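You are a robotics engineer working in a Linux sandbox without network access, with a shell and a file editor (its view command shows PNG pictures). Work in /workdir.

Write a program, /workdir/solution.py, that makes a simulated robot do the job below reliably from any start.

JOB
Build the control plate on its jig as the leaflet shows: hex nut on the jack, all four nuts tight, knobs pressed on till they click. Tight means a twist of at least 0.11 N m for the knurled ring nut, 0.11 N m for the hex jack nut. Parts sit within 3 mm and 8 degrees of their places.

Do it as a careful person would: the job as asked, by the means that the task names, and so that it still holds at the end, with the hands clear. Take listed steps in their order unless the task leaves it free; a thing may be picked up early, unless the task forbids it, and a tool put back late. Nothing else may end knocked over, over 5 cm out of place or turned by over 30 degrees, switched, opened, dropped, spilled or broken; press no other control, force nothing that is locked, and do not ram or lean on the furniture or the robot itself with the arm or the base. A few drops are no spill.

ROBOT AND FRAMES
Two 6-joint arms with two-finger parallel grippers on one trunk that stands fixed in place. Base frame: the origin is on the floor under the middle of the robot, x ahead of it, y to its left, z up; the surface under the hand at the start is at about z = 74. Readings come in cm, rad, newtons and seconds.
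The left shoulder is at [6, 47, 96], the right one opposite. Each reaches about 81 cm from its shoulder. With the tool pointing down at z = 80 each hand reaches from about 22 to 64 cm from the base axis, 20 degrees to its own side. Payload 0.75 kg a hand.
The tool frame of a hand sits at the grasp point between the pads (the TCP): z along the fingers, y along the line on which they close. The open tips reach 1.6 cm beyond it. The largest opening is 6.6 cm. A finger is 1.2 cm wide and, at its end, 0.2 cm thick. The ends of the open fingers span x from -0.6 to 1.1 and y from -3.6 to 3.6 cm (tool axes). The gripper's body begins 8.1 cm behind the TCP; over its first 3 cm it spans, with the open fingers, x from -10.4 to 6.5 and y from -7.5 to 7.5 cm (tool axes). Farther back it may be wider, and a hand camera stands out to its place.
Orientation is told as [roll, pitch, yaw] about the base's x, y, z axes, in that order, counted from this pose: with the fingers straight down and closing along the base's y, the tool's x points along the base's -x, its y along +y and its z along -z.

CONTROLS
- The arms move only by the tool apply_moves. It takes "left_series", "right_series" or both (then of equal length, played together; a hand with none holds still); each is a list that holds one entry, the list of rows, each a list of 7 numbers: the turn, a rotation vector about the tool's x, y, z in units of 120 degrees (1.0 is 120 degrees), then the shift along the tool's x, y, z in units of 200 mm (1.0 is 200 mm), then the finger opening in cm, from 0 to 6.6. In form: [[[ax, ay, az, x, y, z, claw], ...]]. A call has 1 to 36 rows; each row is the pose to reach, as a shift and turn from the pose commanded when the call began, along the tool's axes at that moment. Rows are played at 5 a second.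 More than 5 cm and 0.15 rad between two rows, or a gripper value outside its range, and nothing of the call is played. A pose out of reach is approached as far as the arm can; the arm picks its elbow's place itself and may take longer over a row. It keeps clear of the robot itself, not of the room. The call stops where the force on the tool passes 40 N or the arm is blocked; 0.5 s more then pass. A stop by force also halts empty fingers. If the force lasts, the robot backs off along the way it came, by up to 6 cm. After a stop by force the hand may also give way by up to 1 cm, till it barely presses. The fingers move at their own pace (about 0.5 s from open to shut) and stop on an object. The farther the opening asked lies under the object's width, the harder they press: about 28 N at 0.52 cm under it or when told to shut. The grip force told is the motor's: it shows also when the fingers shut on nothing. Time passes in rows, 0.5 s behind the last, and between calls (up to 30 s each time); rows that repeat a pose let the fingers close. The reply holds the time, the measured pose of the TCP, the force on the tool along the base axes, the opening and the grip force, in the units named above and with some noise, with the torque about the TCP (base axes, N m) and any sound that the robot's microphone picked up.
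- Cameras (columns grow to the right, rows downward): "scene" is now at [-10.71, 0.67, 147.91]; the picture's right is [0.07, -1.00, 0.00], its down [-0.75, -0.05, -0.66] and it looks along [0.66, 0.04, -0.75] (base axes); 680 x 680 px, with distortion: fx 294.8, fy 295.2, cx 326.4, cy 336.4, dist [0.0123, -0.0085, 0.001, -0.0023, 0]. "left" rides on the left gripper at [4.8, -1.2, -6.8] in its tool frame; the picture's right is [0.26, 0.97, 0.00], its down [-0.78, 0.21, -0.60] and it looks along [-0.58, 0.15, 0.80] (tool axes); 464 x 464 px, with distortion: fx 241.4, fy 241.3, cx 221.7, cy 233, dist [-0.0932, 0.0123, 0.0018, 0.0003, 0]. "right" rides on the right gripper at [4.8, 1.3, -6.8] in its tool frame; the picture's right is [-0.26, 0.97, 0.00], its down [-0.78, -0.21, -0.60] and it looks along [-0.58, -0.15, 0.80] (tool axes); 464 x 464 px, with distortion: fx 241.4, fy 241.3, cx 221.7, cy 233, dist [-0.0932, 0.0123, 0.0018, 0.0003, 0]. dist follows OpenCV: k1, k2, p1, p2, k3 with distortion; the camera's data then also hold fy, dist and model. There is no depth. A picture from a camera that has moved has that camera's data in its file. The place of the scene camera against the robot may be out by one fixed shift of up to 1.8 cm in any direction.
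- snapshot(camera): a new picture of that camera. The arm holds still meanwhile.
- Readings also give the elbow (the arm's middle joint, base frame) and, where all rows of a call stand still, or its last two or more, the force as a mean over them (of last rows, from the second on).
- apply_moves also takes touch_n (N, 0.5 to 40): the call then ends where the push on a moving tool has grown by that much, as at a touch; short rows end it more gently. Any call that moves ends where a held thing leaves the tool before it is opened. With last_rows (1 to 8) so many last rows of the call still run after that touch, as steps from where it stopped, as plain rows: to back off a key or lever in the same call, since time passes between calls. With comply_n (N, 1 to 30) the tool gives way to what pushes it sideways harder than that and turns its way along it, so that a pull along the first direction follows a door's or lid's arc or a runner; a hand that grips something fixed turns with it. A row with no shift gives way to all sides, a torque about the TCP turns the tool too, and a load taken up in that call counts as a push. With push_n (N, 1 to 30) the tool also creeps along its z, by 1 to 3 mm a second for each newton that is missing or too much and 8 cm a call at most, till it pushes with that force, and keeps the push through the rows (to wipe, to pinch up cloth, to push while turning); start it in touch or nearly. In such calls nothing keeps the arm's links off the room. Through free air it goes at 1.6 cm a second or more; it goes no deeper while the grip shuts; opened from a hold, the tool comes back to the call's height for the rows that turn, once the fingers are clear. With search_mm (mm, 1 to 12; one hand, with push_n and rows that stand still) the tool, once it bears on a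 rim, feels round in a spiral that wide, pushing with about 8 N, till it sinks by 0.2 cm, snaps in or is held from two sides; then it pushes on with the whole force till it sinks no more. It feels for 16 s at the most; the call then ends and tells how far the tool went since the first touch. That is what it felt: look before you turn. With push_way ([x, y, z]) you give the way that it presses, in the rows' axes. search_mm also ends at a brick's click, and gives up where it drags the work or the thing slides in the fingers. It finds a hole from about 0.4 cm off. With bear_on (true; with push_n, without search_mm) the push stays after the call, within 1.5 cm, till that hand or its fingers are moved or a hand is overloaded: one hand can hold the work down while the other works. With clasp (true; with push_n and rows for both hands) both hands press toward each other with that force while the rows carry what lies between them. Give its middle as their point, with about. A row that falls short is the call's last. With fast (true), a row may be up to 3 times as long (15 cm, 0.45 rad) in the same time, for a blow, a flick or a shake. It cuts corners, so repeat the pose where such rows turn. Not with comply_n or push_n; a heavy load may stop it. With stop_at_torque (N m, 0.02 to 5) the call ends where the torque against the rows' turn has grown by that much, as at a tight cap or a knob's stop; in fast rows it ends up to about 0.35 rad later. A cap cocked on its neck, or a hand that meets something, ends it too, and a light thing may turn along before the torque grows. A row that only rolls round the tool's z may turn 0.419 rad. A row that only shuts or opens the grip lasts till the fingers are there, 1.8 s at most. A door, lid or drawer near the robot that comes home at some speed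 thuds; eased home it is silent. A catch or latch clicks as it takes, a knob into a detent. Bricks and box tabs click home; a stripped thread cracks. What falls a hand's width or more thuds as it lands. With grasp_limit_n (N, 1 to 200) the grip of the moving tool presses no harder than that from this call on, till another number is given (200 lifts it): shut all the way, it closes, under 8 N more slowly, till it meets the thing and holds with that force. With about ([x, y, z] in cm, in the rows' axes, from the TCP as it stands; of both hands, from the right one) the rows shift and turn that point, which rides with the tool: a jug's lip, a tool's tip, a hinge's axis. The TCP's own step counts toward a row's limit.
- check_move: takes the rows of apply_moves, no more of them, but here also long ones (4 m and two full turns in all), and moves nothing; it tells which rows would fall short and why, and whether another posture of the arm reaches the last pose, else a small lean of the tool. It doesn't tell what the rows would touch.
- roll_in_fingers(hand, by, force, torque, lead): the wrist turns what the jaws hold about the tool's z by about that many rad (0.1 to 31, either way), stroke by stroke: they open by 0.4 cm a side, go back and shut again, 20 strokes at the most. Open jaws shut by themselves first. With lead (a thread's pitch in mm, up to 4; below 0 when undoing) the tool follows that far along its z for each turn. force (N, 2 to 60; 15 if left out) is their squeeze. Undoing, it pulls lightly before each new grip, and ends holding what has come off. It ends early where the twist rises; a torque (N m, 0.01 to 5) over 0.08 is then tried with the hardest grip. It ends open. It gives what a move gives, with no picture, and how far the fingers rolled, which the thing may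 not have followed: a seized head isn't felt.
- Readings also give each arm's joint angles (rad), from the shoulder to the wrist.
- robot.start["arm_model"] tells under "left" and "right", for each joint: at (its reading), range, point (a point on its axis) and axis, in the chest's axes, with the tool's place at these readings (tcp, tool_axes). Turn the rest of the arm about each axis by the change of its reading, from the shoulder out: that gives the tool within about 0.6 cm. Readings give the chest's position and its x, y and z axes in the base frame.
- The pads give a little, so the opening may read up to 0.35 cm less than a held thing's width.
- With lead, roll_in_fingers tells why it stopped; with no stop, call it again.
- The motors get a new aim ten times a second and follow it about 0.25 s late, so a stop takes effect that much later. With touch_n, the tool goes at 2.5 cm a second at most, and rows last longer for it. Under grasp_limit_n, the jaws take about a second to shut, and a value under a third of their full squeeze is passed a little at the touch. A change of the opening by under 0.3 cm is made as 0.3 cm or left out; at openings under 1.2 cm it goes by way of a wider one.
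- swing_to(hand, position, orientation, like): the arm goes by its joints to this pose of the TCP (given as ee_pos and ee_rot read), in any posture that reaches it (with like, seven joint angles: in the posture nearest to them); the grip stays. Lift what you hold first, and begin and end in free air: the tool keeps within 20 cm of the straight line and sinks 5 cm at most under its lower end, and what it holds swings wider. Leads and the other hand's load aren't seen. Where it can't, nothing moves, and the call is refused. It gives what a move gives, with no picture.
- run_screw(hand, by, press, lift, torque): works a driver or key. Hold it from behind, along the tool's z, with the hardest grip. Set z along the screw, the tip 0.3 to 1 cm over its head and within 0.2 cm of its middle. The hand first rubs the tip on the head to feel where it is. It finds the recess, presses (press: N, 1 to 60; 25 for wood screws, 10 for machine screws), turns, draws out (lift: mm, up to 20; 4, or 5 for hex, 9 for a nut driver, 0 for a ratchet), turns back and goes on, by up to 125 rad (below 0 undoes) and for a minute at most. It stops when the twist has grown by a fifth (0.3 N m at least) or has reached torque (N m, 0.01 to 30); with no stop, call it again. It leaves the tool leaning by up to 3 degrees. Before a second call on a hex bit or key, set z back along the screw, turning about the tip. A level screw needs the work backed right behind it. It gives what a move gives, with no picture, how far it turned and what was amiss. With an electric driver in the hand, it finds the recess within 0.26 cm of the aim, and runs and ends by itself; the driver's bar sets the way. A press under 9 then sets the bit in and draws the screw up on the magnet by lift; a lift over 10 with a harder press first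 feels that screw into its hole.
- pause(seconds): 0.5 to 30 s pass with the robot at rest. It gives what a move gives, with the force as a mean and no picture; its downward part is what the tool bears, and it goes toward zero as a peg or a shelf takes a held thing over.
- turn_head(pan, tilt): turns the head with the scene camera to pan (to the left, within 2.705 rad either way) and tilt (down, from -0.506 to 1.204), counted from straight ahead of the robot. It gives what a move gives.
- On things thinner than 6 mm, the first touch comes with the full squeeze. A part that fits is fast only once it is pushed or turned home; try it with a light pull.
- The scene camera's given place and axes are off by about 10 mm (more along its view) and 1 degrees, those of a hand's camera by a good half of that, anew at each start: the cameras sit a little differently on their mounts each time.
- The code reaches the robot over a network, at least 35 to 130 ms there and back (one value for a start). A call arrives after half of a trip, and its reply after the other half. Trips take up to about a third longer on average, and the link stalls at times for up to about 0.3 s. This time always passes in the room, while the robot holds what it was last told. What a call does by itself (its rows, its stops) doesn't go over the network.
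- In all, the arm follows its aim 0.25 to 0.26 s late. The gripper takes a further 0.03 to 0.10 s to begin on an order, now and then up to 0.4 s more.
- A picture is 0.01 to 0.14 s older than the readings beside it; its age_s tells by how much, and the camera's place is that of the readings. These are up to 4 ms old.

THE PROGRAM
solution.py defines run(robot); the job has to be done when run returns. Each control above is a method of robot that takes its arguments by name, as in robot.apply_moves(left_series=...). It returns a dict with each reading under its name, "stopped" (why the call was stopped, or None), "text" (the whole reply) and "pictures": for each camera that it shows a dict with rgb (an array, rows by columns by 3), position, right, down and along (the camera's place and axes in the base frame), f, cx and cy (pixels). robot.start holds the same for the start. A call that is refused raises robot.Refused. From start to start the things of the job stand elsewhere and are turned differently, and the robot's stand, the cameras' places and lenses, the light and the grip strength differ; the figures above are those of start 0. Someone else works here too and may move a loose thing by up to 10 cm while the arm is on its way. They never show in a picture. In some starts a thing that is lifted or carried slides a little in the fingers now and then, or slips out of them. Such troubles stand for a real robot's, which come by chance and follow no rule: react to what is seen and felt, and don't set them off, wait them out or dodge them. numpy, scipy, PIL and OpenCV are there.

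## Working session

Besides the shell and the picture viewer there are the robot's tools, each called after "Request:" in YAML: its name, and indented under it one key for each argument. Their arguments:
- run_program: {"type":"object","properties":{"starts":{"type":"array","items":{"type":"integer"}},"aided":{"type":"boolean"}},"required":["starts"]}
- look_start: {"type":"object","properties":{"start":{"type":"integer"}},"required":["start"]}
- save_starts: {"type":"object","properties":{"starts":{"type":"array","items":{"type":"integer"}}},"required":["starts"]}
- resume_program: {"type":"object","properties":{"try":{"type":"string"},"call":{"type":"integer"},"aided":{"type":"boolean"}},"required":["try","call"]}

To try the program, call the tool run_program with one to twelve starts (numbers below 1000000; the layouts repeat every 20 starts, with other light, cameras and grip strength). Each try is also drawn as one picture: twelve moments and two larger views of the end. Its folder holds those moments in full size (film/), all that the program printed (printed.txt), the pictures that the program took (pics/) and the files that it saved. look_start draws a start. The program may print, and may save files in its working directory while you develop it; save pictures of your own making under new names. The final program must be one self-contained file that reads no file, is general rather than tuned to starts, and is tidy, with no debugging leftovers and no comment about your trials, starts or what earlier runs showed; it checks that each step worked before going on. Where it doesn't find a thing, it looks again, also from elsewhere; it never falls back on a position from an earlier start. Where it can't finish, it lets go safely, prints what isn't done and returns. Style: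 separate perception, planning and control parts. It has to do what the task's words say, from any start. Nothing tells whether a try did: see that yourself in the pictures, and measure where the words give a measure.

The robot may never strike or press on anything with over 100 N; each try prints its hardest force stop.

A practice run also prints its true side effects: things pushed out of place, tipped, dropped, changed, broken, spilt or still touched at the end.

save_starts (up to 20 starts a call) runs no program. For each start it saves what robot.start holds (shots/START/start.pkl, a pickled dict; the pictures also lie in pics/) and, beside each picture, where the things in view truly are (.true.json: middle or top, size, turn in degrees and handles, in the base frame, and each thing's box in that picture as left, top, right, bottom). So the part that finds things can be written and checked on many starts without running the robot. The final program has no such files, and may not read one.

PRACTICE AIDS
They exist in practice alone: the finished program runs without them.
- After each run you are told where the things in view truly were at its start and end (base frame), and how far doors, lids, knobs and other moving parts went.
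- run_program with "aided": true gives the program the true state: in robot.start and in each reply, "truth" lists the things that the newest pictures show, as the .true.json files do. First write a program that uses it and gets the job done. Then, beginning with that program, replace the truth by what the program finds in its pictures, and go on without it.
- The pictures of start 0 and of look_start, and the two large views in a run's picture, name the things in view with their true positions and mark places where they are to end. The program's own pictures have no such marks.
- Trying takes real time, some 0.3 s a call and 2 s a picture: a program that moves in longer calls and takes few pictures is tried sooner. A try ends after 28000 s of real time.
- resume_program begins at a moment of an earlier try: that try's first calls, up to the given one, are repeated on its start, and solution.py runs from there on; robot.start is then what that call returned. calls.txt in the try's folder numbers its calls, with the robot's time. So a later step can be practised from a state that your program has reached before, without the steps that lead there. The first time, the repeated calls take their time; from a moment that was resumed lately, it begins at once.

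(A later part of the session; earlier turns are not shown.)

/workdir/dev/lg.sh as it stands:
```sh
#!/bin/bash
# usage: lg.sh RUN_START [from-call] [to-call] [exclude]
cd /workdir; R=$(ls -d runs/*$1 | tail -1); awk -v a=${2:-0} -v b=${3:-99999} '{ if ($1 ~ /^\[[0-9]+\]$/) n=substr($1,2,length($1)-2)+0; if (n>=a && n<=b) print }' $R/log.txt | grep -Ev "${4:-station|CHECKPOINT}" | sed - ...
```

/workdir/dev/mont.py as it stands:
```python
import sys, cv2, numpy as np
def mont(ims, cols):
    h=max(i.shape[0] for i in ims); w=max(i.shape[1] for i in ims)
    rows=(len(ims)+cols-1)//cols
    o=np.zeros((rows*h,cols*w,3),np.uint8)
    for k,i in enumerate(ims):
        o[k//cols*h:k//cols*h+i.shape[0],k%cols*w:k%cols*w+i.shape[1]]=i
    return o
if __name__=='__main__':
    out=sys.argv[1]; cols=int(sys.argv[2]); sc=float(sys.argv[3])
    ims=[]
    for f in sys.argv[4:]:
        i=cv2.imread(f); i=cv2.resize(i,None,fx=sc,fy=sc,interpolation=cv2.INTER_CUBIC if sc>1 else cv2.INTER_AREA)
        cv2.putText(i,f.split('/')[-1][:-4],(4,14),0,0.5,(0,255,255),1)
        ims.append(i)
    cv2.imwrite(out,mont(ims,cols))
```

Request:
run_program:
  starts: [100,101,102,103,104,106,107,109,111,115,117,118]

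```text
start 100: the program ran to its end; ended at 2253 s after 1439 calls; force stops 0; side effects: none; picture: runs/031_start100/film.png
truly, at the start (base frame, cm): control pot middle [29.2, 15.0, 75.6], turned -15.0 degrees; control pot middle [29.8, -6.3, 75.6], turned 106.0 degrees; control pot middle [49.1, 36.2, 75.6], turned 136.0 degrees; jack socket middle [51.9, 22.1, 75.5], turned 4.0 degrees; bare control plate middle [52.0, 10.0, 75.8], turned -90.0 degrees; brass washer middle [37.3, -6.0, 75.7], turned 95.0 degrees; brass washer middle [41.8, -5.9, 75.7], turned 90.0 degrees; brass washer middle [47.1, -7.5, 74.6], turned 99.0 degrees; brass washer middle [50.6, -5.9, 75.7], turned 90.0 degrees; knurled ring nut middle [37.4, -11.5, 75.8], turned 90.0 degrees; knurled ring nut middle [41.8, -11.5, 75.8], turned 90.0 degrees; knurled ring nut middle [46.2, -11.5, 75.8], turned 90.0 degrees; hex jack nut middle [50.6, -11.5, 75.8], turned 90.0 degrees; cream dome knob middle [27.9, 20.5, 74.9], turned 30.0 degrees; cream dome knob middle [34.7, 24.0, 74.9], turned 161.0 degrees; cream dome knob middle [30.3, 5.9, 74.9], turned 87.0 degrees
truly, at the end (base frame, cm): control pot middle [39.3, 16.3, 77.4], turned -91.0 degrees; control pot middle [39.3, 12.1, 77.4], turned -91.0 degrees; control pot middle [39.3, 7.9, 77.4], turned -91.0 degrees; jack socket middle [40.0, 3.7, 76.3], turned -92.0 degrees; bare control plate middle [39.9, 10.0, 77.1], turned -90.0 degrees; brass washer middle [40.0, 16.4, 77.3], turned 65.0 degrees; brass washer middle [33.2, 11.9, 74.1], turned 168.0 degrees; brass washer middle [40.0, 3.8, 77.3], turned 53.0 degrees; brass washer middle [40.0, 7.9, 77.3], turned 86.0 degrees; knurled ring nut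 middle [40.0, 16.3, 77.6], turned -142.0 degrees; knurled ring nut middle [40.0, 12.1, 77.5], turned 80.0 degrees; hex jack nut middle [40.0, 3.7, 77.6], turned -100.0 degrees; cream dome knob middle [40.0, 12.1, 78.9], turned 42.0 degrees; cream dome knob middle [40.0, 16.3, 78.9], turned 158.0 degrees; cream dome knob middle [40.0, 7.9, 78.9], turned 89.0 degrees; blue lead middle [33.5, -39.0, 74.2]

start 101: the program ran to its end; ended at 2364 s after 1431 calls; force stops 1, the hardest at 50 N; side effects: none; picture: runs/031_start101/film.png
truly, at the start (base frame, cm): control pot middle [36.6, -0.8, 75.6], turned -94.0 degrees; control pot middle [34.7, -15.1, 75.6], turned 178.0 degrees; control pot middle [55.3, 8.6, 75.6], turned 27.0 degrees; jack socket middle [34.1, 14.3, 75.5], turned 154.0 degrees; bare control plate middle [57.0, -5.0, 75.8], turned -90.0 degrees; brass washer middle [43.1, -22.5, 74.6], turned 85.0 degrees; brass washer middle [46.8, -20.9, 75.7], turned 90.0 degrees; brass washer middle [51.2, -20.9, 75.7], turned 90.0 degrees; brass washer middle [56.0, -22.7, 74.6], turned 86.0 degrees; knurled ring nut middle [42.4, -26.5, 75.8], turned 90.0 degrees; knurled ring nut middle [46.8, -26.5, 75.8], turned 90.0 degrees; knurled ring nut middle [51.2, -26.5, 75.8], turned 90.0 degrees; hex jack nut middle [55.6, -26.5, 75.8], turned 90.0 degrees; cream dome knob middle [34.2, 21.0, 74.9], turned -122.0 degrees; cream dome knob middle [62.2, -13.6, 74.9], turned -113.0 degrees; cream dome knob middle [49.6, 12.9, 74.9], turned 116.0 degrees
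truly, at the end (base frame, cm): control pot middle [44.3, 1.3, 77.4], turned -91.0 degrees; control pot middle [44.3, -2.9, 77.4], turned -91.0 degrees; control pot middle [44.4, -7.1, 77.4], turned -91.0 degrees; jack socket middle [45.0, -11.3, 76.3], turned 90.0 degrees; bare control plate middle [45.0, -5.0, 77.1], turned -90.0 degrees; brass washer middle [39.8, -11.0, 74.1], turned -177.0 degrees; brass washer middle [45.0, 1.3, 77.3], turned 77.0 degrees; brass washer middle [45.0, -2.9, 77.3], turned -38.0 degrees; brass washer middle [45.0, -7.0, 77.3], turned 84.0 degrees; knurled ring nut middle [45.0, -7.1, 77.6], turned 96.0 degrees; knurled ring nut middle [45.0, 1.3, 77.6], turned 111.0 degrees; knurled ring nut middle [45.0, -2.9, 77.6], turned 92.0 degrees; hex jack nut middle [45.0, -11.3, 78.1], turned 110.0 degrees; cream dome knob middle [34.2, 21.0, 74.9], turned -122.0 degrees; cream dome knob middle [62.2, -13.6, 74.9], turned -113.0 degrees; cream dome knob middle [49.6, 12.9, 74.9], turned 116.0 degrees
truly, parts that move: white box left front ear turns from 90 (shut) to 0 (open) degrees: -0 at the start, -0 to -0 on the way, -0 at the end; white box inner wall turns from 90 (shut) to 0 (open) degrees: 0 at the start, 0 to 0 on the way, 0 at the end; white box wall top turns from 90 (shut) to 0 (open) degrees: -0 at the start, -0 to -0 on the way, -0 at the end; white box front wall turns from 90 (shut) to 0 (open) degrees: -0 at the start, -0 to -0 on the way, -0 at the end; white box left side turns from 90 (shut) to 0 (open) degrees: 0 at the start, 0 to 0 on the way, 0 at the end
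FAILED at 12 Trouble('the hex nut could not be fitted')

start 102: the program ran to its end; ended at 1373 s after 856 calls; force stops 0; side effects: none; picture: runs/031_start102/film.png
truly, at the start (base frame, cm): control pot middle [49.0, 22.1, 75.6], turned 107.0 degrees; control pot middle [39.0, 5.6, 75.6], turned -137.0 degrees; control pot middle [48.6, 15.2, 75.6], turned 93.0 degrees; jack socket middle [42.3, 20.8, 75.5], turned -101.0 degrees; bare control plate middle [62.0, -5.0, 75.8], turned -90.0 degrees; brass washer middle [47.8, -22.1, 75.1], turned 89.0 degrees; brass washer middle [52.2, -22.0, 75.2], turned 95.0 degrees; brass washer middle [56.3, -22.6, 74.6], turned 78.0 degrees; brass washer middle [59.9, -22.6, 74.6], turned 85.0 degrees; knurled ring nut middle [47.4, -26.5, 75.8], turned 90.0 degrees; knurled ring nut middle [51.8, -26.5, 75.8], turned 90.0 degrees; knurled ring nut middle [56.2, -26.5, 75.8], turned 90.0 degrees; hex jack nut middle [60.6, -26.5, 75.8], turned 90.0 degrees; cream dome knob middle [35.1, 12.0, 74.9], turned -56.0 degrees; cream dome knob middle [60.6, 7.8, 74.9], turned -137.0 degrees; cream dome knob middle [58.7, 17.0, 74.9], turned 167.0 degrees
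truly, at the end (base frame, cm): control pot middle [46.4, -3.3, 77.8], turned 61.0 degrees; control pot middle [49.4, -2.9, 77.4], turned -88.0 degrees; control pot middle [49.3, -7.1, 77.4], turned -91.0 degrees; jack socket middle [50.0, -11.3, 76.3], turned -90.0 degrees; bare control plate middle [52.2, -2.8, 77.0], turned 1.0 degrees; brass washer middle [52.3, -17.1, 74.5], turned -60.0 degrees; knurled ring nut middle [47.4, -26.5, 75.8], turned 90.0 degrees; knurled ring nut middle [51.8, -26.5, 75.8], turned 90.0 degrees; knurled ring nut middle [45.9, -3.0, 78.1], turned -134.0 degrees; hex jack nut middle [60.6, -26.5, 75.8], turned 90.0 degrees; cream dome knob middle [35.1, 12.0, 74.9], turned -56.0 degrees; cream dome knob middle [58.7, 17.0, 74.9], turned 167.0 degrees; yellow lead middle [43.5, -42.5, 74.2]; control plate leaflet middle [79.9, -5.6, 87.3], turned -90.0 degrees; blue pickup middle [46.5, 32.5, 75.0], turned -94.0 degrees; red pickup middle [38.5, 32.5, 75.0], turned -87.0 degrees
truly, parts that move: white box left front ear turns from 90 (shut) to 0 (open) degrees: -0 at the start, -0 to -0 on the way, -0 at the end; white box inner wall turns from 90 (shut) to 0 (open) degrees: 0 at the start, 0 to 0 on the way, 0 at the end; white box wall top turns from 90 (shut) to 0 (open) degrees: -0 at the start, -0 to -0 on the way, -0 at the end; white box front wall turns from 90 (shut) to 0 (open) degrees: -0 at the start, -0 to -0 on the way, -0 at the end; white box left side turns from 90 (shut) to 0 (open) degrees: 0 at the start, 0 to 0 on the way, 0 at the end
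FAILED at 9 Trouble('the ring nut could not be fitted')

start 103: the program ran to its end; ended at 2900 s after 1802 calls; force stops 3, the hardest at 45 N; side effects: none; picture: runs/031_start103/film.png
truly, at the start (base frame, cm): control pot middle [58.0, 23.4, 75.6], turned 89.0 degrees; control pot middle [56.3, 13.0, 75.6], turned -98.0 degrees; control pot middle [45.7, 26.8, 75.6], turned 8.0 degrees; jack socket middle [52.1, -7.0, 75.5], turned 33.0 degrees; bare control plate middle [57.0, 0.0, 75.8], turned -90.0 degrees; brass washer middle [42.4, -15.9, 75.7], turned 90.0 degrees; brass washer middle [47.0, -17.8, 74.6], turned 93.0 degrees; brass washer middle [51.5, -18.1, 74.6], turned 96.0 degrees; brass washer middle [55.6, -15.9, 75.7], turned 90.0 degrees; knurled ring nut middle [42.4, -21.5, 75.8], turned 90.0 degrees; knurled ring nut middle [46.8, -21.5, 75.8], turned 90.0 degrees; knurled ring nut middle [51.2, -21.5, 75.8], turned 90.0 degrees; hex jack nut middle [55.6, -21.5, 75.8], turned 90.0 degrees; cream dome knob middle [59.6, 31.2, 74.9], turned -120.0 degrees; cream dome knob middle [37.0, 13.0, 74.9], turned -109.0 degrees; cream dome knob middle [51.8, 1.5, 74.9], turned -2.0 degrees
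truly, at the end (base frame, cm): control pot middle [44.3, 2.1, 77.4], turned -92.0 degrees; control pot middle [44.3, -2.1, 77.4], turned -91.0 degrees; control pot middle [44.3, 6.3, 77.4], turned -91.0 degrees; bare control plate middle [45.0, -0.1, 77.1], turned -90.0 degrees; brass washer middle [45.0, -6.3, 77.3], turned 63.0 degrees; knurled ring nut middle [45.0, -2.1, 77.6], turned 32.0 degrees; hex jack nut middle [45.0, -6.3, 77.6], turned -77.0 degrees; cream dome knob middle [45.0, 2.1, 78.9], turned -72.0 degrees; cream dome knob middle [45.0, 6.3, 78.9], turned -103.0 degrees; cream dome knob middle [45.0, -2.1, 78.9], turned -25.0 degrees; red pickup middle [33.5, 37.5, 75.0], turned -87.0 degrees; yellow lead middle [38.5, -37.5, 74.2]; blue pickup middle [41.5, 37.5, 75.0], turned -94.0 degrees; blue lead middle [38.5, -49.0, 74.2]; white box left front ear middle [33.9, 54.6, 74.1], turned to -0.0 degrees (shut 90.0, open 0.0); pick tin middle [50.0, 38.5, 74.9], turned -90.0 degrees
truly, parts that move: white box left front ear turns from 90 (shut) to 0 (open) degrees: -0 at the start, -0 to -0 on the way, -0 at the end

start 104: the program ran to its end; ended at 592 s after 368 calls; force stops 0; side effects: none; picture: runs/031_start104/film.png
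truly, at the start (base frame, cm): control pot middle [37.5, -11.0, 75.6], turned 40.0 degrees; control pot middle [64.1, 12.8, 75.6], turned -87.0 degrees; control pot middle [50.7, 7.7, 75.6], turned -147.0 degrees; jack socket middle [45.9, 6.2, 75.5], turned 2.0 degrees; bare control plate middle [62.0, -10.0, 75.8], turned -90.0 degrees; brass washer middle [47.4, -25.9, 75.7], turned 90.0 degrees; brass washer middle [51.8, -25.9, 75.7], turned 90.0 degrees; brass washer middle [56.2, -25.9, 75.7], turned 90.0 degrees; brass washer middle [60.6, -25.9, 75.7], turned 90.0 degrees; knurled ring nut middle [47.4, -31.5, 75.8], turned 90.0 degrees; knurled ring nut middle [51.8, -31.5, 75.8], turned 90.0 degrees; knurled ring nut middle [56.2, -31.5, 75.8], turned 90.0 degrees; hex jack nut middle [60.6, -31.5, 75.8], turned 90.0 degrees; cream dome knob middle [55.6, 10.5, 74.9], turned 35.0 degrees; cream dome knob middle [52.6, 20.4, 74.9], turned -172.0 degrees; cream dome knob middle [63.5, 8.9, 74.9], turned -92.0 degrees
truly, at the end (base frame, cm): control pot middle [49.3, -3.7, 77.4], turned -92.0 degrees; control pot middle [49.5, -12.2, 77.6], turned -78.0 degrees; control pot middle [49.4, -7.9, 77.4], turned -92.0 degrees; jack socket middle [50.1, -16.3, 76.4], turned -90.0 degrees; bare control plate middle [50.0, -10.0, 77.3], turned -89.0 degrees; brass washer middle [47.4, -25.9, 75.7], turned 90.0 degrees; brass washer middle [51.8, -25.9, 75.7], turned 90.0 degrees; brass washer middle [56.2, -25.9, 75.7], turned 90.0 degrees; brass washer middle [60.6, -25.9, 75.7], turned 90.0 degrees; knurled ring nut middle [47.4, -31.5, 75.8], turned 90.0 degrees; knurled ring nut middle [51.8, -31.5, 75.8], turned 90.0 degrees; knurled ring nut middle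 [56.2, -31.5, 75.8], turned 90.0 degrees; hex jack nut middle [60.6, -31.5, 75.8], turned 90.0 degrees; cream dome knob middle [55.6, 10.5, 74.9], turned 35.0 degrees; cream dome knob middle [52.6, 20.4, 74.9], turned -172.0 degrees; cream dome knob middle [63.5, 8.9, 74.9], turned -92.0 degrees
truly, parts that move: white box left front ear turns from 90 (shut) to 0 (open) degrees: -0 at the start, -0 to -0 on the way, -0 at the end
FAILED at 5 Trouble('the washer could not be fitted')

start 106: the program ran to its end; ended at 1289 s after 779 calls; force stops 0; side effects: none; picture: runs/031_start106/film.png
truly, at the start (base frame, cm): control pot middle [31.7, 24.4, 75.6], turned -170.0 degrees; control pot middle [33.5, 10.1, 75.6], turned -15.0 degrees; control pot middle [33.7, 33.5, 75.6], turned -82.0 degrees; jack socket middle [28.9, 12.9, 75.5], turned 168.0 degrees; bare control plate middle [57.0, 10.0, 75.8], turned -90.0 degrees; brass washer middle [42.2, -7.8, 74.6], turned 91.0 degrees; brass washer middle [47.6, -7.5, 74.6], turned 84.0 degrees; brass washer middle [51.2, -5.9, 75.7], turned 90.0 degrees; brass washer middle [55.6, -7.1, 75.2], turned 111.0 degrees; knurled ring nut middle [42.4, -11.5, 75.8], turned 90.0 degrees; knurled ring nut middle [46.8, -11.5, 75.8], turned 90.0 degrees; knurled ring nut middle [51.2, -11.5, 75.8], turned 90.0 degrees; hex jack nut middle [55.6, -11.5, 75.8], turned 90.0 degrees; cream dome knob middle [51.5, 29.2, 74.9], turned 65.0 degrees; cream dome knob middle [55.4, 41.3, 74.9], turned 134.0 degrees; cream dome knob middle [36.8, 17.6, 74.9], turned -152.0 degrees
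truly, at the end (base frame, cm): control pot middle [44.4, 12.1, 77.4], turned -90.0 degrees; control pot middle [44.4, 7.9, 77.6], turned -101.0 degrees; control pot middle [44.4, 17.1, 77.1], turned 7.0 degrees; jack socket middle [45.0, 3.7, 76.3], turned 90.0 degrees; bare control plate middle [45.0, 9.8, 78.1], turned -94.0 degrees; brass washer middle [35.0, 0.5, 74.1], turned -3.0 degrees; brass washer middle [51.2, -5.9, 75.7], turned 90.0 degrees; brass washer middle [55.6, -7.1, 75.2], turned 111.0 degrees; knurled ring nut middle [42.4, -11.5, 75.8], turned 90.0 degrees; knurled ring nut middle [46.8, -11.5, 75.8], turned 90.0 degrees; knurled ring nut middle [51.2, -11.5, 75.8], turned 90.0 degrees; hex jack nut middle [55.6, -11.5, 75.8], turned 90.0 degrees; cream dome knob middle [36.8, 17.6, 74.9], turned -152.0 degrees; blue lead middle [38.5, -39.0, 74.2]; yellow lead middle [38.5, -27.5, 74.2]; yellow plug middle [49.4, -25.1, 74.5], turned -90.0 degrees
FAILED at 5 Trouble('the washer could not be fitted')

start 107: the program ran to its end; ended at 366 s after 234 calls; force stops 0; side effects: none; picture: runs/031_start107/film.png
truly, at the start (base frame, cm): control pot middle [46.7, 29.7, 75.6], turned 108.0 degrees; control pot middle [25.2, 3.6, 75.6], turned -125.0 degrees; control pot middle [34.4, 19.5, 75.6], turned -157.0 degrees; jack socket middle [53.9, -6.4, 75.5], turned 50.0 degrees; bare control plate middle [52.0, 5.0, 75.8], turned -90.0 degrees; brass washer middle [37.1, -12.7, 74.6], turned 100.0 degrees; brass washer middle [41.8, -10.9, 75.7], turned 90.0 degrees; brass washer middle [46.3, -12.9, 74.6], turned 99.0 degrees; brass washer middle [50.8, -12.8, 74.6], turned 86.0 degrees; knurled ring nut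 middle [37.4, -16.5, 75.8], turned 90.0 degrees; knurled ring nut middle [41.8, -16.5, 75.8], turned 90.0 degrees; knurled ring nut middle [46.2, -16.5, 75.8], turned 90.0 degrees; hex jack nut middle [50.6, -16.5, 75.8], turned 90.0 degrees; cream dome knob middle [45.3, 20.6, 74.9], turned -91.0 degrees; cream dome knob middle [45.0, -3.4, 74.9], turned -111.0 degrees; cream dome knob middle [25.7, 31.1, 74.9], turned 62.0 degrees
truly, at the end (base frame, cm): control pot middle [39.5, 2.8, 77.6], turned -78.0 degrees; control pot middle [39.4, 7.1, 77.4], turned -89.0 degrees; control pot middle [39.3, 11.3, 77.4], turned -89.0 degrees; jack socket middle [40.1, -1.3, 76.4], turned 90.0 degrees; bare control plate middle [40.1, 5.0, 77.3], turned -89.0 degrees; brass washer middle [37.1, -12.7, 74.6], turned 100.0 degrees; brass washer middle [41.8, -10.9, 75.7], turned 90.0 degrees; brass washer middle [46.3, -12.9, 74.6], turned 99.0 degrees; brass washer middle [50.8, -12.8, 74.6], turned 86.0 degrees; knurled ring nut middle [37.4, -16.5, 75.8], turned 90.0 degrees; knurled ring nut middle [41.8, -16.5, 75.8], turned 90.0 degrees; knurled ring nut middle [46.2, -16.5, 75.8], turned 90.0 degrees; hex jack nut middle [50.6, -16.5, 75.8], turned 90.0 degrees; cream dome knob middle [45.3, 20.6, 74.9], turned -91.0 degrees; cream dome knob middle [45.0, -3.4, 74.9], turned -111.0 degrees; cream dome knob middle [25.7, 31.1, 74.9], turned 62.0 degrees
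FAILED at 5 Trouble('the washer could not be fitted')

start 109: the program ran to its end; ended at 2109 s after 1219 calls; force stops 0; side effects: none; picture: runs/031_start109/film.png
truly, at the start (base frame, cm): control pot middle [33.0, -4.5, 75.6], turned 22.0 degrees; control pot middle [29.9, 13.0, 75.6], turned -64.0 degrees; control pot middle [48.9, 35.3, 75.6], turned 138.0 degrees; jack socket middle [62.0, 6.4, 75.5], turned -33.0 degrees; bare control plate middle [57.0, 5.0, 75.8], turned -90.0 degrees; brass washer middle [42.4, -10.9, 75.7], turned 90.0 degrees; brass washer middle [47.5, -12.5, 74.6], turned 100.0 degrees; brass washer middle [51.2, -10.9, 75.7], turned 90.0 degrees; brass washer middle [55.5, -12.9, 74.6], turned 88.0 degrees; knurled ring nut middle [42.4, -16.5, 75.8], turned 90.0 degrees; knurled ring nut middle [46.8, -16.5, 75.8], turned 90.0 degrees; knurled ring nut middle [51.2, -16.5, 75.8], turned 90.0 degrees; hex jack nut middle [55.6, -16.5, 75.8], turned 90.0 degrees; cream dome knob middle [37.2, 19.9, 74.9], turned 35.0 degrees; cream dome knob middle [37.7, 3.3, 74.9], turned 139.0 degrees; cream dome knob middle [53.1, 26.3, 74.9], turned 29.0 degrees
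truly, at the end (base frame, cm): control pot middle [44.4, 2.9, 77.4], turned -89.0 degrees; bare control plate middle [45.1, 5.0, 77.2], turned -91.0 degrees; brass washer middle [45.0, 2.9, 77.4], turned 56.0 degrees; knurled ring nut middle [34.9, -2.0, 74.2], turned -37.0 degrees; hex jack nut middle [55.6, -16.5, 75.8], turned 90.0 degrees; cream dome knob middle [37.2, 19.9, 74.9], turned 35.0 degrees; cream dome knob middle [37.7, 3.3, 74.9], turned 139.0 degrees; yellow lead middle [38.5, -32.5, 74.2]; blue lead middle [38.5, -44.0, 74.2]; yellow plug middle [49.4, -30.1, 74.5], turned -90.0 degrees; yellow plug middle [49.4, -34.9, 74.5], turned -90.0 degrees; blue plug middle [49.4, -41.6, 74.5], turned -90.0 degrees; blue plug middle [49.4, -46.4, 74.5], turned -90.0 degrees; control plate leaflet middle [74.9, 5.0, 87.3], turned -91.0 degrees
FAILED at 10 Trouble('the ring nut could not be fitted')

start 111: the program ran to its end; ended at 422 s after 247 calls; force stops 0; side effects: none; picture: runs/031_start111/film.png
truly, at the start (base frame, cm): control pot middle [31.0, 9.4, 75.6], turned 172.0 degrees; control pot middle [32.2, -7.0, 75.6], turned -114.0 degrees; control pot middle [26.3, -8.2, 75.6], turned -40.0 degrees; jack socket middle [55.7, -23.7, 75.5], turned -148.0 degrees; bare control plate middle [52.0, -10.0, 75.8], turned -90.0 degrees; brass washer middle [37.4, -25.9, 75.7], turned 90.0 degrees; brass washer middle [41.8, -25.9, 75.7], turned 90.0 degrees; brass washer middle [46.2, -25.9, 75.7], turned 90.0 degrees; brass washer middle [50.2, -27.3, 74.6], turned 81.0 degrees; knurled ring nut middle [37.4, -31.5, 75.8], turned 90.0 degrees; knurled ring nut middle [41.8, -31.5, 75.8], turned 90.0 degrees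; knurled ring nut middle [46.2, -31.5, 75.8], turned 90.0 degrees; hex jack nut middle [50.6, -31.5, 75.8], turned 90.0 degrees; cream dome knob middle [49.9, 12.4, 74.9], turned -112.0 degrees; cream dome knob middle [25.2, 11.2, 74.9], turned 136.0 degrees; cream dome knob middle [28.0, 15.8, 74.9], turned -97.0 degrees
truly, at the end (base frame, cm): control pot middle [39.5, -12.2, 77.6], turned -78.0 degrees; control pot middle [39.6, -3.8, 77.6], turned -79.0 degrees; control pot middle [39.5, -8.0, 77.6], turned -79.0 degrees; jack socket middle [40.1, -16.3, 76.4], turned -90.0 degrees; bare control plate middle [40.2, -10.0, 77.3], turned -90.0 degrees; brass washer middle [37.4, -25.9, 75.7], turned 90.0 degrees; brass washer middle [41.8, -25.9, 75.7], turned 90.0 degrees; brass washer middle [46.2, -25.9, 75.7], turned 90.0 degrees; brass washer middle [50.2, -27.3, 74.6], turned 81.0 degrees; knurled ring nut middle [37.4, -31.5, 75.8], turned 90.0 degrees; knurled ring nut middle [41.8, -31.5, 75.8], turned 90.0 degrees; knurled ring nut middle [46.2, -31.5, 75.8], turned 90.0 degrees; hex jack nut middle [50.6, -31.5, 75.8], turned 90.0 degrees; cream dome knob middle [49.9, 12.4, 74.9], turned -112.0 degrees; cream dome knob middle [25.2, 11.2, 74.9], turned 136.0 degrees; cream dome knob middle [28.0, 15.8, 74.9], turned -97.0 degrees
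FAILED at 5 Trouble('the washer could not be fitted')

start 115: the program ran to its end; ended at 450 s after 273 calls; force stops 0; side effects: none; picture: runs/031_start115/film.png
truly, at the start (base frame, cm): control pot middle [32.2, 4.2, 75.6], turned -60.0 degrees; control pot middle [28.6, -13.4, 75.6], turned -144.0 degrees; control pot middle [34.3, -6.5, 75.6], turned 109.0 degrees; jack socket middle [34.2, 20.1, 75.5], turned 22.0 degrees; bare control plate middle [52.0, -10.0, 75.8], turned -90.0 degrees; brass washer middle [37.4, -25.9, 75.7], turned 90.0 degrees; brass washer middle [41.8, -25.9, 75.7], turned 90.0 degrees; brass washer middle [46.2, -25.9, 75.7], turned 90.0 degrees; brass washer middle [50.6, -25.9, 75.7], turned 90.0 degrees; knurled ring nut middle [37.4, -31.5, 75.8], turned 90.0 degrees; knurled ring nut middle [41.8, -31.5, 75.8], turned 90.0 degrees; knurled ring nut middle [46.2, -31.5, 75.8], turned 90.0 degrees; hex jack nut middle [50.6, -31.5, 75.8], turned 90.0 degrees; cream dome knob middle [31.4, -0.3, 74.9], turned -91.0 degrees; cream dome knob middle [39.6, 9.7, 74.9], turned -68.0 degrees; cream dome knob middle [25.0, 5.8, 74.9], turned -26.0 degrees
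truly, at the end (base frame, cm): control pot middle [39.3, -3.7, 77.4], turned -89.0 degrees; jack socket middle [40.0, -16.3, 76.3], turned -90.0 degrees; bare control plate middle [39.9, -10.0, 77.2], turned -90.0 degrees; brass washer middle [37.4, -25.9, 75.7], turned 90.0 degrees; brass washer middle [41.8, -25.9, 75.7], turned 90.0 degrees; brass washer middle [46.2, -25.9, 75.7], turned 90.0 degrees; brass washer middle [50.6, -25.9, 75.7], turned 90.0 degrees; knurled ring nut middle [37.4, -31.5, 75.8], turned 90.0 degrees; knurled ring nut middle [41.8, -31.5, 75.8], turned 90.0 degrees; knurled ring nut middle [46.2, -31.5, 75.8], turned 90.0 degrees; hex jack nut middle [50.6, -31.5, 75.8], turned 90.0 degrees; cream dome knob middle [31.4, -0.3, 74.9], turned -91.0 degrees; cream dome knob middle [39.6, 9.7, 74.9], turned -68.0 degrees; cream dome knob middle [25.0, 5.8, 74.9], turned -26.0 degrees; control plate leaflet middle [68.7, -8.2, 87.3], turned -86.0 degrees; yellow lead middle [33.5, -47.5, 74.2]
truly, parts that move: white box inner wall turns from 90 (shut) to 0 (open) degrees: 0 at the start, 0 to 0 on the way, 0 at the end; white box wall top turns from 90 (shut) to 0 (open) degrees: -0 at the start, -0 to -0 on the way, -0 at the end; white box left front ear turns from 90 (shut) to 0 (open) degrees: -0 at the start, -0 to -0 on the way, -0 at the end; white box front wall turns from 90 (shut) to 0 (open) degrees: -0 at the start, -0 to -0 on the way, -0 at the end
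FAILED at 5 Trouble('the washer could not be fitted')

start 117: the program ran to its end; ended at 1810 s after 1207 calls; force stops 0; side effects: none; picture: runs/031_start117/film.png
truly, at the start (base frame, cm): control pot middle [33.7, 2.0, 75.6], turned -141.0 degrees; control pot middle [41.4, 21.7, 75.6], turned -124.0 degrees; control pot middle [31.1, 14.1, 75.6], turned -123.0 degrees; jack socket middle [36.5, 26.1, 75.5], turned -166.0 degrees; bare control plate middle [57.0, 5.0, 75.8], turned -90.0 degrees; brass washer middle [42.4, -10.9, 75.7], turned 90.0 degrees; brass washer middle [46.8, -10.9, 75.7], turned 90.0 degrees; brass washer middle [51.4, -12.6, 74.6], turned 88.0 degrees; brass washer middle [56.0, -12.1, 75.1], turned 90.0 degrees; knurled ring nut middle [42.4, -16.5, 75.8], turned 90.0 degrees; knurled ring nut middle [46.8, -16.5, 75.8], turned 90.0 degrees; knurled ring nut middle [51.2, -16.5, 75.8], turned 90.0 degrees; hex jack nut middle [55.6, -16.5, 75.8], turned 90.0 degrees; cream dome knob middle [34.0, 20.2, 74.9], turned -149.0 degrees; cream dome knob middle [43.4, 26.5, 74.9], turned 97.0 degrees; cream dome knob middle [53.3, 29.5, 74.9], turned -11.0 degrees
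truly, at the end (base frame, cm): control pot middle [45.0, 7.2, 78.1], turned -91.0 degrees; control pot middle [45.1, 3.0, 78.1], turned -91.0 degrees; control pot middle [45.0, 11.4, 78.1], turned -90.0 degrees; jack socket middle [45.2, -1.3, 76.8], turned -1.0 degrees; bare control plate middle [45.5, 5.0, 77.5], turned -89.0 degrees; brass washer middle [45.5, 11.3, 77.7], turned 50.0 degrees; brass washer middle [45.6, 3.0, 77.7], turned -61.0 degrees; brass washer middle [25.4, 23.4, 74.1], turned -140.0 degrees; brass washer middle [45.6, 7.1, 77.7], turned -145.0 degrees; knurled ring nut middle [45.7, 3.0, 78.0], turned -67.0 degrees; knurled ring nut middle [45.6, 11.4, 77.9], turned 51.0 degrees; knurled ring nut middle [45.7, 7.2, 77.9], turned 88.0 degrees; hex jack nut middle [45.8, -1.3, 77.9], turned -162.0 degrees; cream dome knob middle [34.0, 20.2, 74.9], turned -149.0 degrees; cream dome knob middle [43.4, 26.5, 74.9], turned 97.0 degrees; cream dome knob middle [53.3, 29.5, 74.9], turned -11.0 degrees
FAILED at 12 Trouble('the hex nut could not be fitted')

start 118: the program ran to its end; ended at 1305 s after 811 calls; force stops 0; side effects: none; picture: runs/031_start118/film.png
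truly, at the start (base frame, cm): control pot middle [30.8, -2.8, 75.6], turned -137.0 degrees; control pot middle [40.4, 17.2, 75.6], turned 124.0 degrees; control pot middle [38.4, -14.0, 75.6], turned -174.0 degrees; jack socket middle [51.0, 7.5, 75.5], turned -96.0 degrees; bare control plate middle [57.0, -5.0, 75.8], turned -90.0 degrees; brass washer middle [43.2, -22.3, 74.6], turned 100.0 degrees; brass washer middle [46.8, -20.9, 75.7], turned 90.0 degrees; brass washer middle [51.1, -21.0, 75.7], turned 91.0 degrees; knurled ring nut middle [42.4, -26.5, 75.8], turned 90.0 degrees; knurled ring nut middle [46.8, -26.5, 75.8], turned 90.0 degrees; knurled ring nut middle [51.2, -26.5, 75.8], turned 90.0 degrees; hex jack nut middle [55.6, -26.5, 75.8], turned 90.0 degrees; cream dome knob middle [53.7, 14.3, 74.9], turned -83.0 degrees; cream dome knob middle [44.7, 11.5, 74.9], turned 137.0 degrees; cream dome knob middle [34.6, 15.3, 74.9], turned -42.0 degrees; yellow plug middle [49.4, -40.1, 74.5], turned -90.0 degrees
truly, at the end (base frame, cm): control pot middle [49.6, -1.3, 75.8], turned -53.0 degrees; control pot middle [44.3, -7.1, 77.4], turned -91.0 degrees; control pot middle [44.4, -2.9, 77.6], turned -101.0 degrees; jack socket middle [45.0, -11.3, 76.3], turned -89.0 degrees; bare control plate middle [50.2, -7.2, 75.0], turned -89.0 degrees; brass washer middle [50.2, -0.9, 75.7], turned -58.0 degrees; brass washer middle [49.4, -0.9, 74.1], turned 86.0 degrees; brass washer middle [52.6, -8.8, 74.1], turned 108.0 degrees; knurled ring nut middle [42.4, -26.5, 75.8], turned 90.0 degrees; knurled ring nut middle [50.2, -0.9, 76.0], turned 101.0 degrees; knurled ring nut middle [51.2, -26.5, 75.8], turned 90.0 degrees; hex jack nut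 middle [55.6, -26.5, 75.8], turned 90.0 degrees; cream dome knob middle [53.7, 14.3, 74.9], turned -83.0 degrees; cream dome knob middle [44.7, 11.5, 74.9], turned 137.0 degrees; cream dome knob middle [34.6, 15.3, 74.9], turned -42.0 degrees; yellow lead middle [38.5, -42.5, 74.2]
FAILED at 9 Trouble('the ring nut could not be fitted')
```

```bash
cd /workdir; for d in runs/031_*; do echo "== $d $(grep -c . $d/calls.txt) $(grep STEP $d/log.txt | tail -1) $(grep -c DONE $d/log.txt)"; grep TROUBLE $d/log.txt | cut -c1-100 | head -12; done
```

```text
== runs/031_start100 1439 [1309] STEP 15 knob 1
[228] TROUBLE the arm was stopped
[251] TROUBLE the fingers did not get down round the washer
[330] TROUBLE the washer cannot be set down as it is held
[438] TROUBLE the washer does not sit right
[1042] TROUBLE the fingers missed the ring nut
[1184] TROUBLE the fingers missed the hex nut
== runs/031_start101 1431     self.work(STEPS[self.done]) 1
[100] TROUBLE the pot cannot be set down as it is held
[573] TROUBLE out of reach
[747] TROUBLE the fingers missed the ring nut
[761] TROUBLE the fingers missed the ring nut
[1042] TROUBLE the hex nut does not sit right
[1108] TROUBLE no hex nut is to be found
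[1172] TROUBLE no hex nut is to be found
[1236] TROUBLE no hex nut is to be found
[1300] TROUBLE no hex nut is to be found
[1364] TROUBLE no hex nut is to be found
[1428] TROUBLE no hex nut is to be found
== runs/031_start102 856     self.work(STEPS[self.done]) 1
[187] TROUBLE the fingers missed the jack
[225] TROUBLE the fingers did not get down round the jack
[331] TROUBLE the arm was stopped
[351] TROUBLE the arm was stopped
[371] TROUBLE the arm was stopped
[735] TROUBLE the fingers missed the ring nut
[769] TROUBLE the fingers missed the ring nut
[783] TROUBLE the fingers missed the ring nut
[797] TROUBLE the fingers missed the ring nut
[816] TROUBLE the fingers missed the ring nut
[845] TROUBLE the fingers missed the ring nut
[853] TROUBLE the fingers missed the ring nut
== runs/031_start103 1802 [1666] STEP 15 knob 1
[230] TROUBLE the washer cannot be set down as it is held
[307] TROUBLE the washer cannot be set down as it is held
[387] TROUBLE the washer cannot be set down as it is held
[842] TROUBLE the fingers missed the ring nut
[944] TROUBLE the ring nut does not get tight
[1242] TROUBLE the ring nut does not get tight
[1356] TROUBLE the ring nut does not get tight
[1613] TROUBLE the knob cannot be set down as it is held
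[1722] TROUBLE the knob does not go into its place
[1743] TROUBLE the knob is no longer where it was
== runs/031_start104 368     self.work(STEPS[self.done]) 1
[69] TROUBLE the pot cannot be set down as it is held
[100] TROUBLE the pot cannot be set down as it is held
[347] TROUBLE the washer cannot be taken
[350] TROUBLE no place to look from
[353] TROUBLE no place to look from
[356] TROUBLE no place to look from
[359] TROUBLE no place to look from
[362] TROUBLE no place to look from
[365] TROUBLE no place to look from
== runs/031_start106 779     self.work(STEPS[self.done]) 1
[236] TROUBLE the washer has left the fingers
[366] TROUBLE the washer does not go into its place
[465] TROUBLE the washer does not go into its place
[468] TROUBLE in recovery the arm was stopped
[559] TROUBLE the washer does not go into its place
[665] TROUBLE the washer does not go into its place
[767] TROUBLE the washer does not go into its place
== runs/031_start107 234     self.work(STEPS[self.done]) 1
[201] TROUBLE the washer cannot be taken
[206] TROUBLE the washer cannot be taken
[211] TROUBLE the washer cannot be taken
[216] TROUBLE the washer cannot be taken
[221] TROUBLE the washer cannot be taken
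[226] TROUBLE the washer cannot be taken
[231] TROUBLE the washer cannot be taken
== runs/031_start109 1219     self.work(STEPS[self.done]) 1
[605] TROUBLE the ring nut does not sit right
[708] TROUBLE the ring nut does not go into its place
[815] TROUBLE the ring nut does not go into its place
[922] TROUBLE the ring nut does not go into its place
[1019] TROUBLE the ring nut does not go into its place
[1117] TROUBLE the ring nut does not go into its place
[1205] TROUBLE the ring nut does not go into its place
== runs/031_start111 247     self.work(STEPS[self.done]) 1
[214] TROUBLE the washer cannot be taken
[219] TROUBLE the washer cannot be taken
[224] TROUBLE the washer cannot be taken
[229] TROUBLE the washer cannot be taken
[234] TROUBLE the washer cannot be taken
[239] TROUBLE the washer cannot be taken
[244] TROUBLE the washer cannot be taken
== runs/031_start115 273     self.work(STEPS[self.done]) 1
[240] TROUBLE the washer cannot be taken
[245] TROUBLE the washer cannot be taken
[250] TROUBLE the washer cannot be taken
[255] TROUBLE the washer cannot be taken
[260] TROUBLE the washer cannot be taken
[265] TROUBLE the washer cannot be taken
[270] TROUBLE the washer cannot be taken
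== runs/031_start117 1207     self.work(STEPS[self.done]) 1
[170] TROUBLE the jack cannot be set down as it is held
[1160] TROUBLE the fingers missed the hex nut
[1167] TROUBLE the fingers missed the hex nut
[1174] TROUBLE the fingers missed the hex nut
[1182] TROUBLE the fingers missed the hex nut
[1190] TROUBLE the fingers missed the hex nut
[1197] TROUBLE the fingers missed the hex nut
[1204] TROUBLE the fingers missed the hex nut
== runs/031_start118 811     self.work(STEPS[self.done]) 1
[74] TROUBLE the fingers did not get down round the pot
[108] TROUBLE the pot cannot be set down as it is held
[742] TROUBLE the fingers missed the ring nut
[750] TROUBLE the fingers missed the ring nut
[758] TROUBLE the fingers missed the ring nut
[767] TROUBLE the fingers missed the ring nut
[789] TROUBLE the fingers missed the ring nut
[796] TROUBLE the fingers missed the ring nut
[808] TROUBLE the fingers missed the ring nut
```

```bash
cd /workdir; W=180 dev/lg.sh 031_start111 0 215 'station|CHECKPOINT|glide|found'; ls runs/031_start111/o*.jpg | head -40 | xargs -n1 basename | tr '\n' ' '
```

```text
[2] jig 0.946
[9] jig 0.828
[38] jig 0.859
[58] STEP 0 pot
[58] plan pot 0.000 right [-7.231 2.721 0. ] 0.007 False True [0. 6.3 1.8]
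[60] plan pot 0.000 right [-7.25 2.734 -0. ] 0.009 False True [0. 6.3 1.8]
[62] seen pot 0.627 [-0.009 -0.006 -0.001 0. -0. -0.003]
[69] grip [0.001 0.013 -0.019] 0.720 33.000 [-7.282 2.692 1.467]
[70] held pot 0.651 0.651 [0.008 0.002 0.001 0.012 -0.003 0.001]
[73] held pot 0.744 0.740 [0.015 -0.001 0.001 -0.003 -0.012 -0.006]
[81] gate 2.480 [0.019 0.045 2.569] 2.386 [-0.057 -0.123 2.108] [-1.6 -0.3 1.9]
[82] home 1.800 [-0.049 -0.062 1.885] [-1.9 -1.6 3. ]
[84] home 1.800 [-0.073 -0.024 1.824] [-6.7 -7. 2.7]
[88] put pot 0.718 [-0.019 6.303 1.772] [0.004 -0.002 0.014]
[88] STEP 1 pot
[88] plan pot 0.000 right [-13.307 2.285 -0.001] 0.039 False True [0. 2.1 1.8]
[90] plan pot 0.000 right [-13.267 2.294 0.001] 0.016 False True [0. 2.1 1.8]
[92] seen pot 0.648 [-0.013 -0.02 -0.001 0. -0. -0.007]
[97] grip [0.007 -0.052 0.004] 0.720 32.700 [-13.297 2.327 1.456]
[98] held pot 0.689 0.693 [0.03 -0.023 -0. -0.003 -0.021 0.005]
[101] held pot 0.755 0.757 [-0.002 0.001 0.014 0. -0.007 0.002]
[107] gate 2.480 [-0.036 -0.057 2.503] 2.423 [-0.027 -0.048 2.162] [-0.1 -0.9 1.1]
[109] home 1.800 [0.016 -0.021 1.829] [-1.9 -1.5 4.3]
[113] put pot 0.735 [-0.029 2.069 1.812] [0.005 -0.007 -0.009]
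[113] STEP 2 pot
[113] plan pot 0.274 right [-9.113 18.761 0. ] 6.007 False True [0. -2.1 1.8]
[115] plan pot 0.276 right [-9.131 18.736 -0.001] 5.999 False True [0. -2.1 1.8]
[117] seen pot 0.715 [-0.008 0.069 0. -0. 0. 0.012]
[122] grip [-0.022 0.053 0.051] 0.690 33.000 [-9.132 18.954 1.409]
[123] held pot 0.763 0.765 [-0.019 -0.038 -0.009 -0.016 -0.013 0.002]
[126] held pot 0.762 0.760 [-0.007 0.007 -0.005 0.005 -0.005 0.033]
[132] gate 2.480 [-0.008 0.017 2.449] 2.439 [-0.024 -0.002 2.108] [-3. -2.9 1.9]
[134] home 1.800 [0.047 0.072 1.977] [1.4 1.5 5.5]
[136] home 1.800 [0.052 0.068 1.866] [-8.3 -7.2 4.7]
[138] home 1.800 [0.042 0.067 1.836] [-8.7 -8.1 4.9]
[142] put pot 0.756 [-0.006 -2.078 1.821] [-0.005 0.007 0.025]
[142] STEP 3 jack
[142] plan jack 0.004 right [15.681 -13.734 -0. ] 0.004 False True [0. -6.3 0.78]
[144] plan jack 0.004 right [15.718 -13.719 0. ] 0.015 False True [0. -6.3 0.78]
[146] seen jack 0.697 [-0. -0.004 -0.001 -0. -0.001 0.005]
[150] grip [0.038 -0.001 -0.06 ] 0.720 33.100 [15.711 -13.718 2.439]
[151] held jack 0.771 0.776 [-0.015 -0.03 0.004 -0.011 0.005 0.003]
[154] held jack 0.615 0.627 [0.006 0.007 0.007 0. -0.004 -0.015]
[161] gate 1.640 [-0.026 0.019 1.711] 1.672 [-0.015 0.006 1.321] [-5.2 -4.6 1.6]
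[162] home 0.780 [-0.002 -0.013 1.057] [-5.3 -2.4 3.4]
[163] home 0.780 [-0.004 0.031 0.846] [-2.5 -2.8 4. ]
[165] home 0.780 [0.049 0.059 0.806] [0.9 1.2 12.6]
[169] put jack 0.650 [0.032 -6.228 0.777] [0.013 0.001 -0.007]
[169] STEP 4 plate
[169] plan plate 0.035 right [12. 0. 1.7] 3.000 False True [0. 0. 3.08]
[171] seen plate 0.874 [0.003 0.005 -0.005 -0.001 -0. -0.002]
[177] grip [0.024 0.115 0.018] 3.510 32.500 [12.008 0.011 1.48 ]
[178] held plate 0.859 0.860 [0.01 0.004 0.01 0.001 -0.006 -0.001]
[181] held plate 0.836 0.836 [-0.004 -0. 0.004 0. 0. 0. ]
[190] gate 4.980 [0.039 -0.098 5.297] 4.768 [0.008 -0.166 4.768] [0.5 0.5 1.4]
[198] gate 3.880 [0.052 -0.039 3.912] 3.831 [0.119 0.084 3.573] [1.9 3.1 1.3]
[200] home 3.080 [0.171 0.08 3.298] [0.5 -0.5 2. ]
[202] home 3.080 [0.138 0.081 3.188] [-2. -1.2 6.9]
[204] home 3.080 [0.136 0.128 3.186] [-2.4 -2.8 7.9]
[206] home 3.080 [0.158 0.158 3.195] [-3.3 -2.8 10.2]
[210] put plate 0.844 [0.187 0.051 3.11 ] [0.006 0.072 -0.005]
[210] STEP 5 washer
[210] plan washer inf left [-2.607 -15.886 1.601] 0.003 False True [0. 6.3 3.28]
[214] plan washer inf left [-2.608 -15.909 1.6 ] 0.004 False True [0. 6.3 3.28]
[214] TROUBLE the washer cannot be taken
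o0023_found.jpg o0025_found.jpg o0027_found.jpg o0029_found.jpg o0052_found.jpg o0054_found.jpg o0056_found.jpg o0058_found.jpg o0060_found.jpg o0062_seen.jpg o0070_held.jpg o0073_held.jpg o0088_put.jpg o0090_found.jpg o0092_seen.jpg o0098_held.jpg o0101_held.jpg o0113_put.jpg o0115_found.jpg o0117_seen.jpg o0123_held.jpg o0126_held.jpg o0142_put.jpg o0144_found.jpg o0146_seen.jpg o0151_held.jpg o0154_held.jpg o0169_put.jpg o0171_seen.jpg o0178_held.jpg o0181_held.jpg o0210_put.jpg o0214_found.jpg o0219_found.jpg o0224_found.jpg o0229_found.jpg o0234_found.jpg o0239_found.jpg o0244_found.jpg 
```

```bash
cd /workdir/runs/031_start111; python3 ../../dev/mont.py /tmp/m.jpg 3 1 o0142_put.jpg o0169_put.jpg o0181_held.jpg o0210_put.jpg o0214_found.jpg o0178_held.jpg; ls film; ls pics | tail -5
```

```text
00_0s.png
01_30s.png
02_50s.png
03_76s.png
04_99s.png
05_118s.png
06_153s.png
07_188s.png
08_234s.png
09_290s.png
10_347s.png
11_422s.png
272_left.png
278_left.json
278_left.png
283_left.json
283_left.png
```

View /tmp/m.jpg

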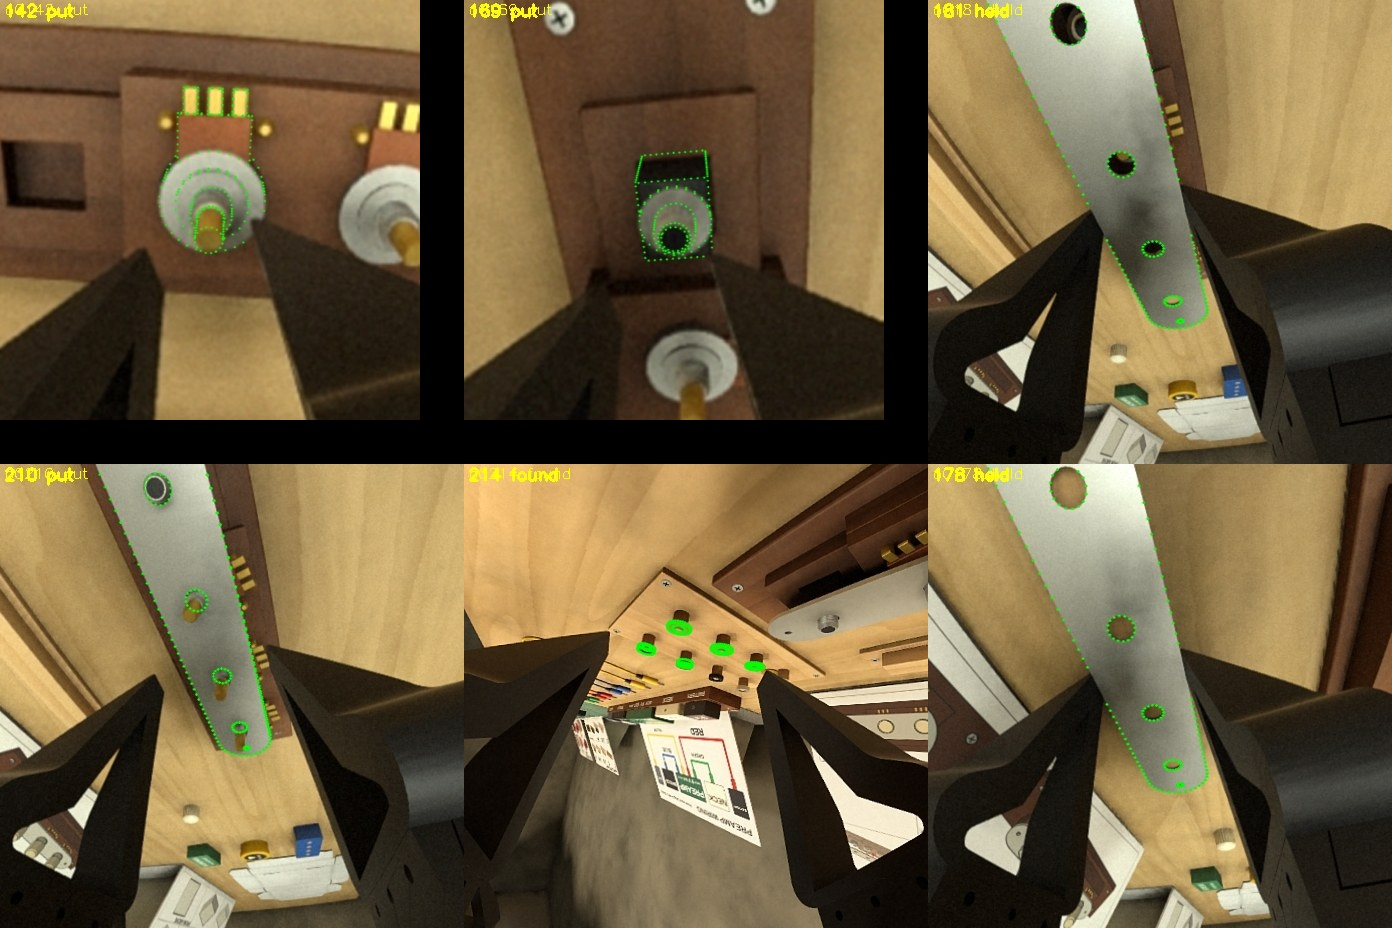

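```bash
cd /workdir; W=190 dev/lg.sh 031_start117 0 90 'CHECKPOINT|glide|found' ; cd runs/031_start117; python3 ../../dev/mont.py /tmp/m.jpg 3 1 $(ls o*_put.jpg | head -5) $(ls o*_held.jpg | sed -n 2p)
```

```text
[2] jig 0.945
[9] jig 0.808
[9] station left 35.252 0.797 700.813 [-0.018 -0.278 -0.335 0.035 -0.011 -0.003]
[11] station left 1.825 0.741 728.132 [0.01 0.004 -0.056 0.006 -0.001 -0. ]
[13] station left 1.071 0.787 596.886 [0.044 -0.079 0.047 -0.004 -0.003 0. ]
[15] station left 1.034 0.780 789.123 [0.095 0.079 0.053 0.001 -0.005 0.004]
[17] station left 0.574 0.841 368.692 [-0.02 -0.028 0.029 0. 0.003 -0. ]
[19] station left 0.737 0.787 494.671 [-0.071 0.012 -0.03 0.001 -0.001 0.001]
[21] station left 0.566 0.802 616.597 [0.004 0.022 0.032 -0. -0. -0. ]
[23] station left 0.944 0.882 189.473 [0.107 0.007 0.037 0. -0.001 -0. ]
[25] station left 0.754 0.807 155.525 [0.054 0.03 -0.031 0.001 -0.002 0. ]
[27] station left 0.435 0.736 382.108 [-0.014 0.047 -0.015 0.002 -0.001 0.001]
[29] station left 0.309 0.781 809.337 [0.011 -0.014 0.01 0. -0.001 -0.001]
[38] jig 0.849
[38] station right 34.049 0.760 820.305 [0.058 0.496 0.186 -0.028 -0.065 0.006]
[40] station right 1.371 0.781 870.069 [-0.05 0.118 0.034 0.008 -0.005 0.003]
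[42] station right 0.941 0.722 714.956 [0.018 0.005 0.037 -0.001 -0.006 -0.003]
[45] station right 1.163 0.778 647.345 [-0.012 -0.002 0.036 -0.001 0. 0.002]
[47] station right 0.584 0.766 677.785 [0.032 -0.003 0.005 -0.001 -0.003 0.001]
[49] station right 0.599 0.783 498.825 [0.031 -0.031 0.005 0.002 -0.004 -0.001]
[51] station right 0.535 0.830 530.845 [0.014 0.005 -0.018 0.003 -0. 0.002]
[53] station right 0.672 0.718 964.183 [-0.074 0.124 -0.02 0.003 0.002 0.002]
[55] station right 0.645 0.781 656.873 [-0.019 -0.051 -0.016 -0.001 0.002 0. ]
[57] station right 0.619 0.638 479.341 [0.044 -0.02 0.061 -0. -0. 0.001]
[59] station right 0.528 0.726 423.947 [0.021 0.001 0.038 0.002 0.001 -0.001]
[59] STEP 0 pot
[59] plan pot 0.000 left [-13.334 8.769 -0. ] 0.007 False True [0. 6.3 1.8]
[63] station left 0.354 0.767 754.754 [0.012 0.034 0.03 0.001 -0.002 0. ]
[63] plan pot 0.000 left [-13.347 8.782 -0.001] 0.011 False True [0. 6.3 1.8]
[65] station left 0.328 0.746 506.947 [0. 0.052 0.034 0.001 0. 0. ]
[65] seen pot 0.723 [0.01 -0.028 -0.002 -0. 0. 0.002]
[70] grip [0.03 0.01 -0.066] 0.720 29.900 [-13.354 8.747 1.532]
[71] station left 0.357 0.722 188.942 [0.006 0.004 0.038 0. -0. 0.001]
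[71] held pot 0.680 0.682 [0.037 -0. -0.008 0.012 -0. -0.012]
[74] station left 0.747 0.732 343.267 [-0.014 -0.015 -0.023 0. -0. -0. ]
[74] held pot 0.780 0.781 [-0.017 -0.001 -0.001 -0.002 0.004 -0.001]
[83] gate 2.480 [-0.059 0.063 2.428] 2.326 [0.079 -0.016 2.326] [1.7 -0.8 2.3]
[85] home 1.800 [-0.031 0.011 1.918] [-6. 5. 1.9]
[87] home 1.800 [0.015 -0.024 1.776] [-5.4 4.4 4.3]
```

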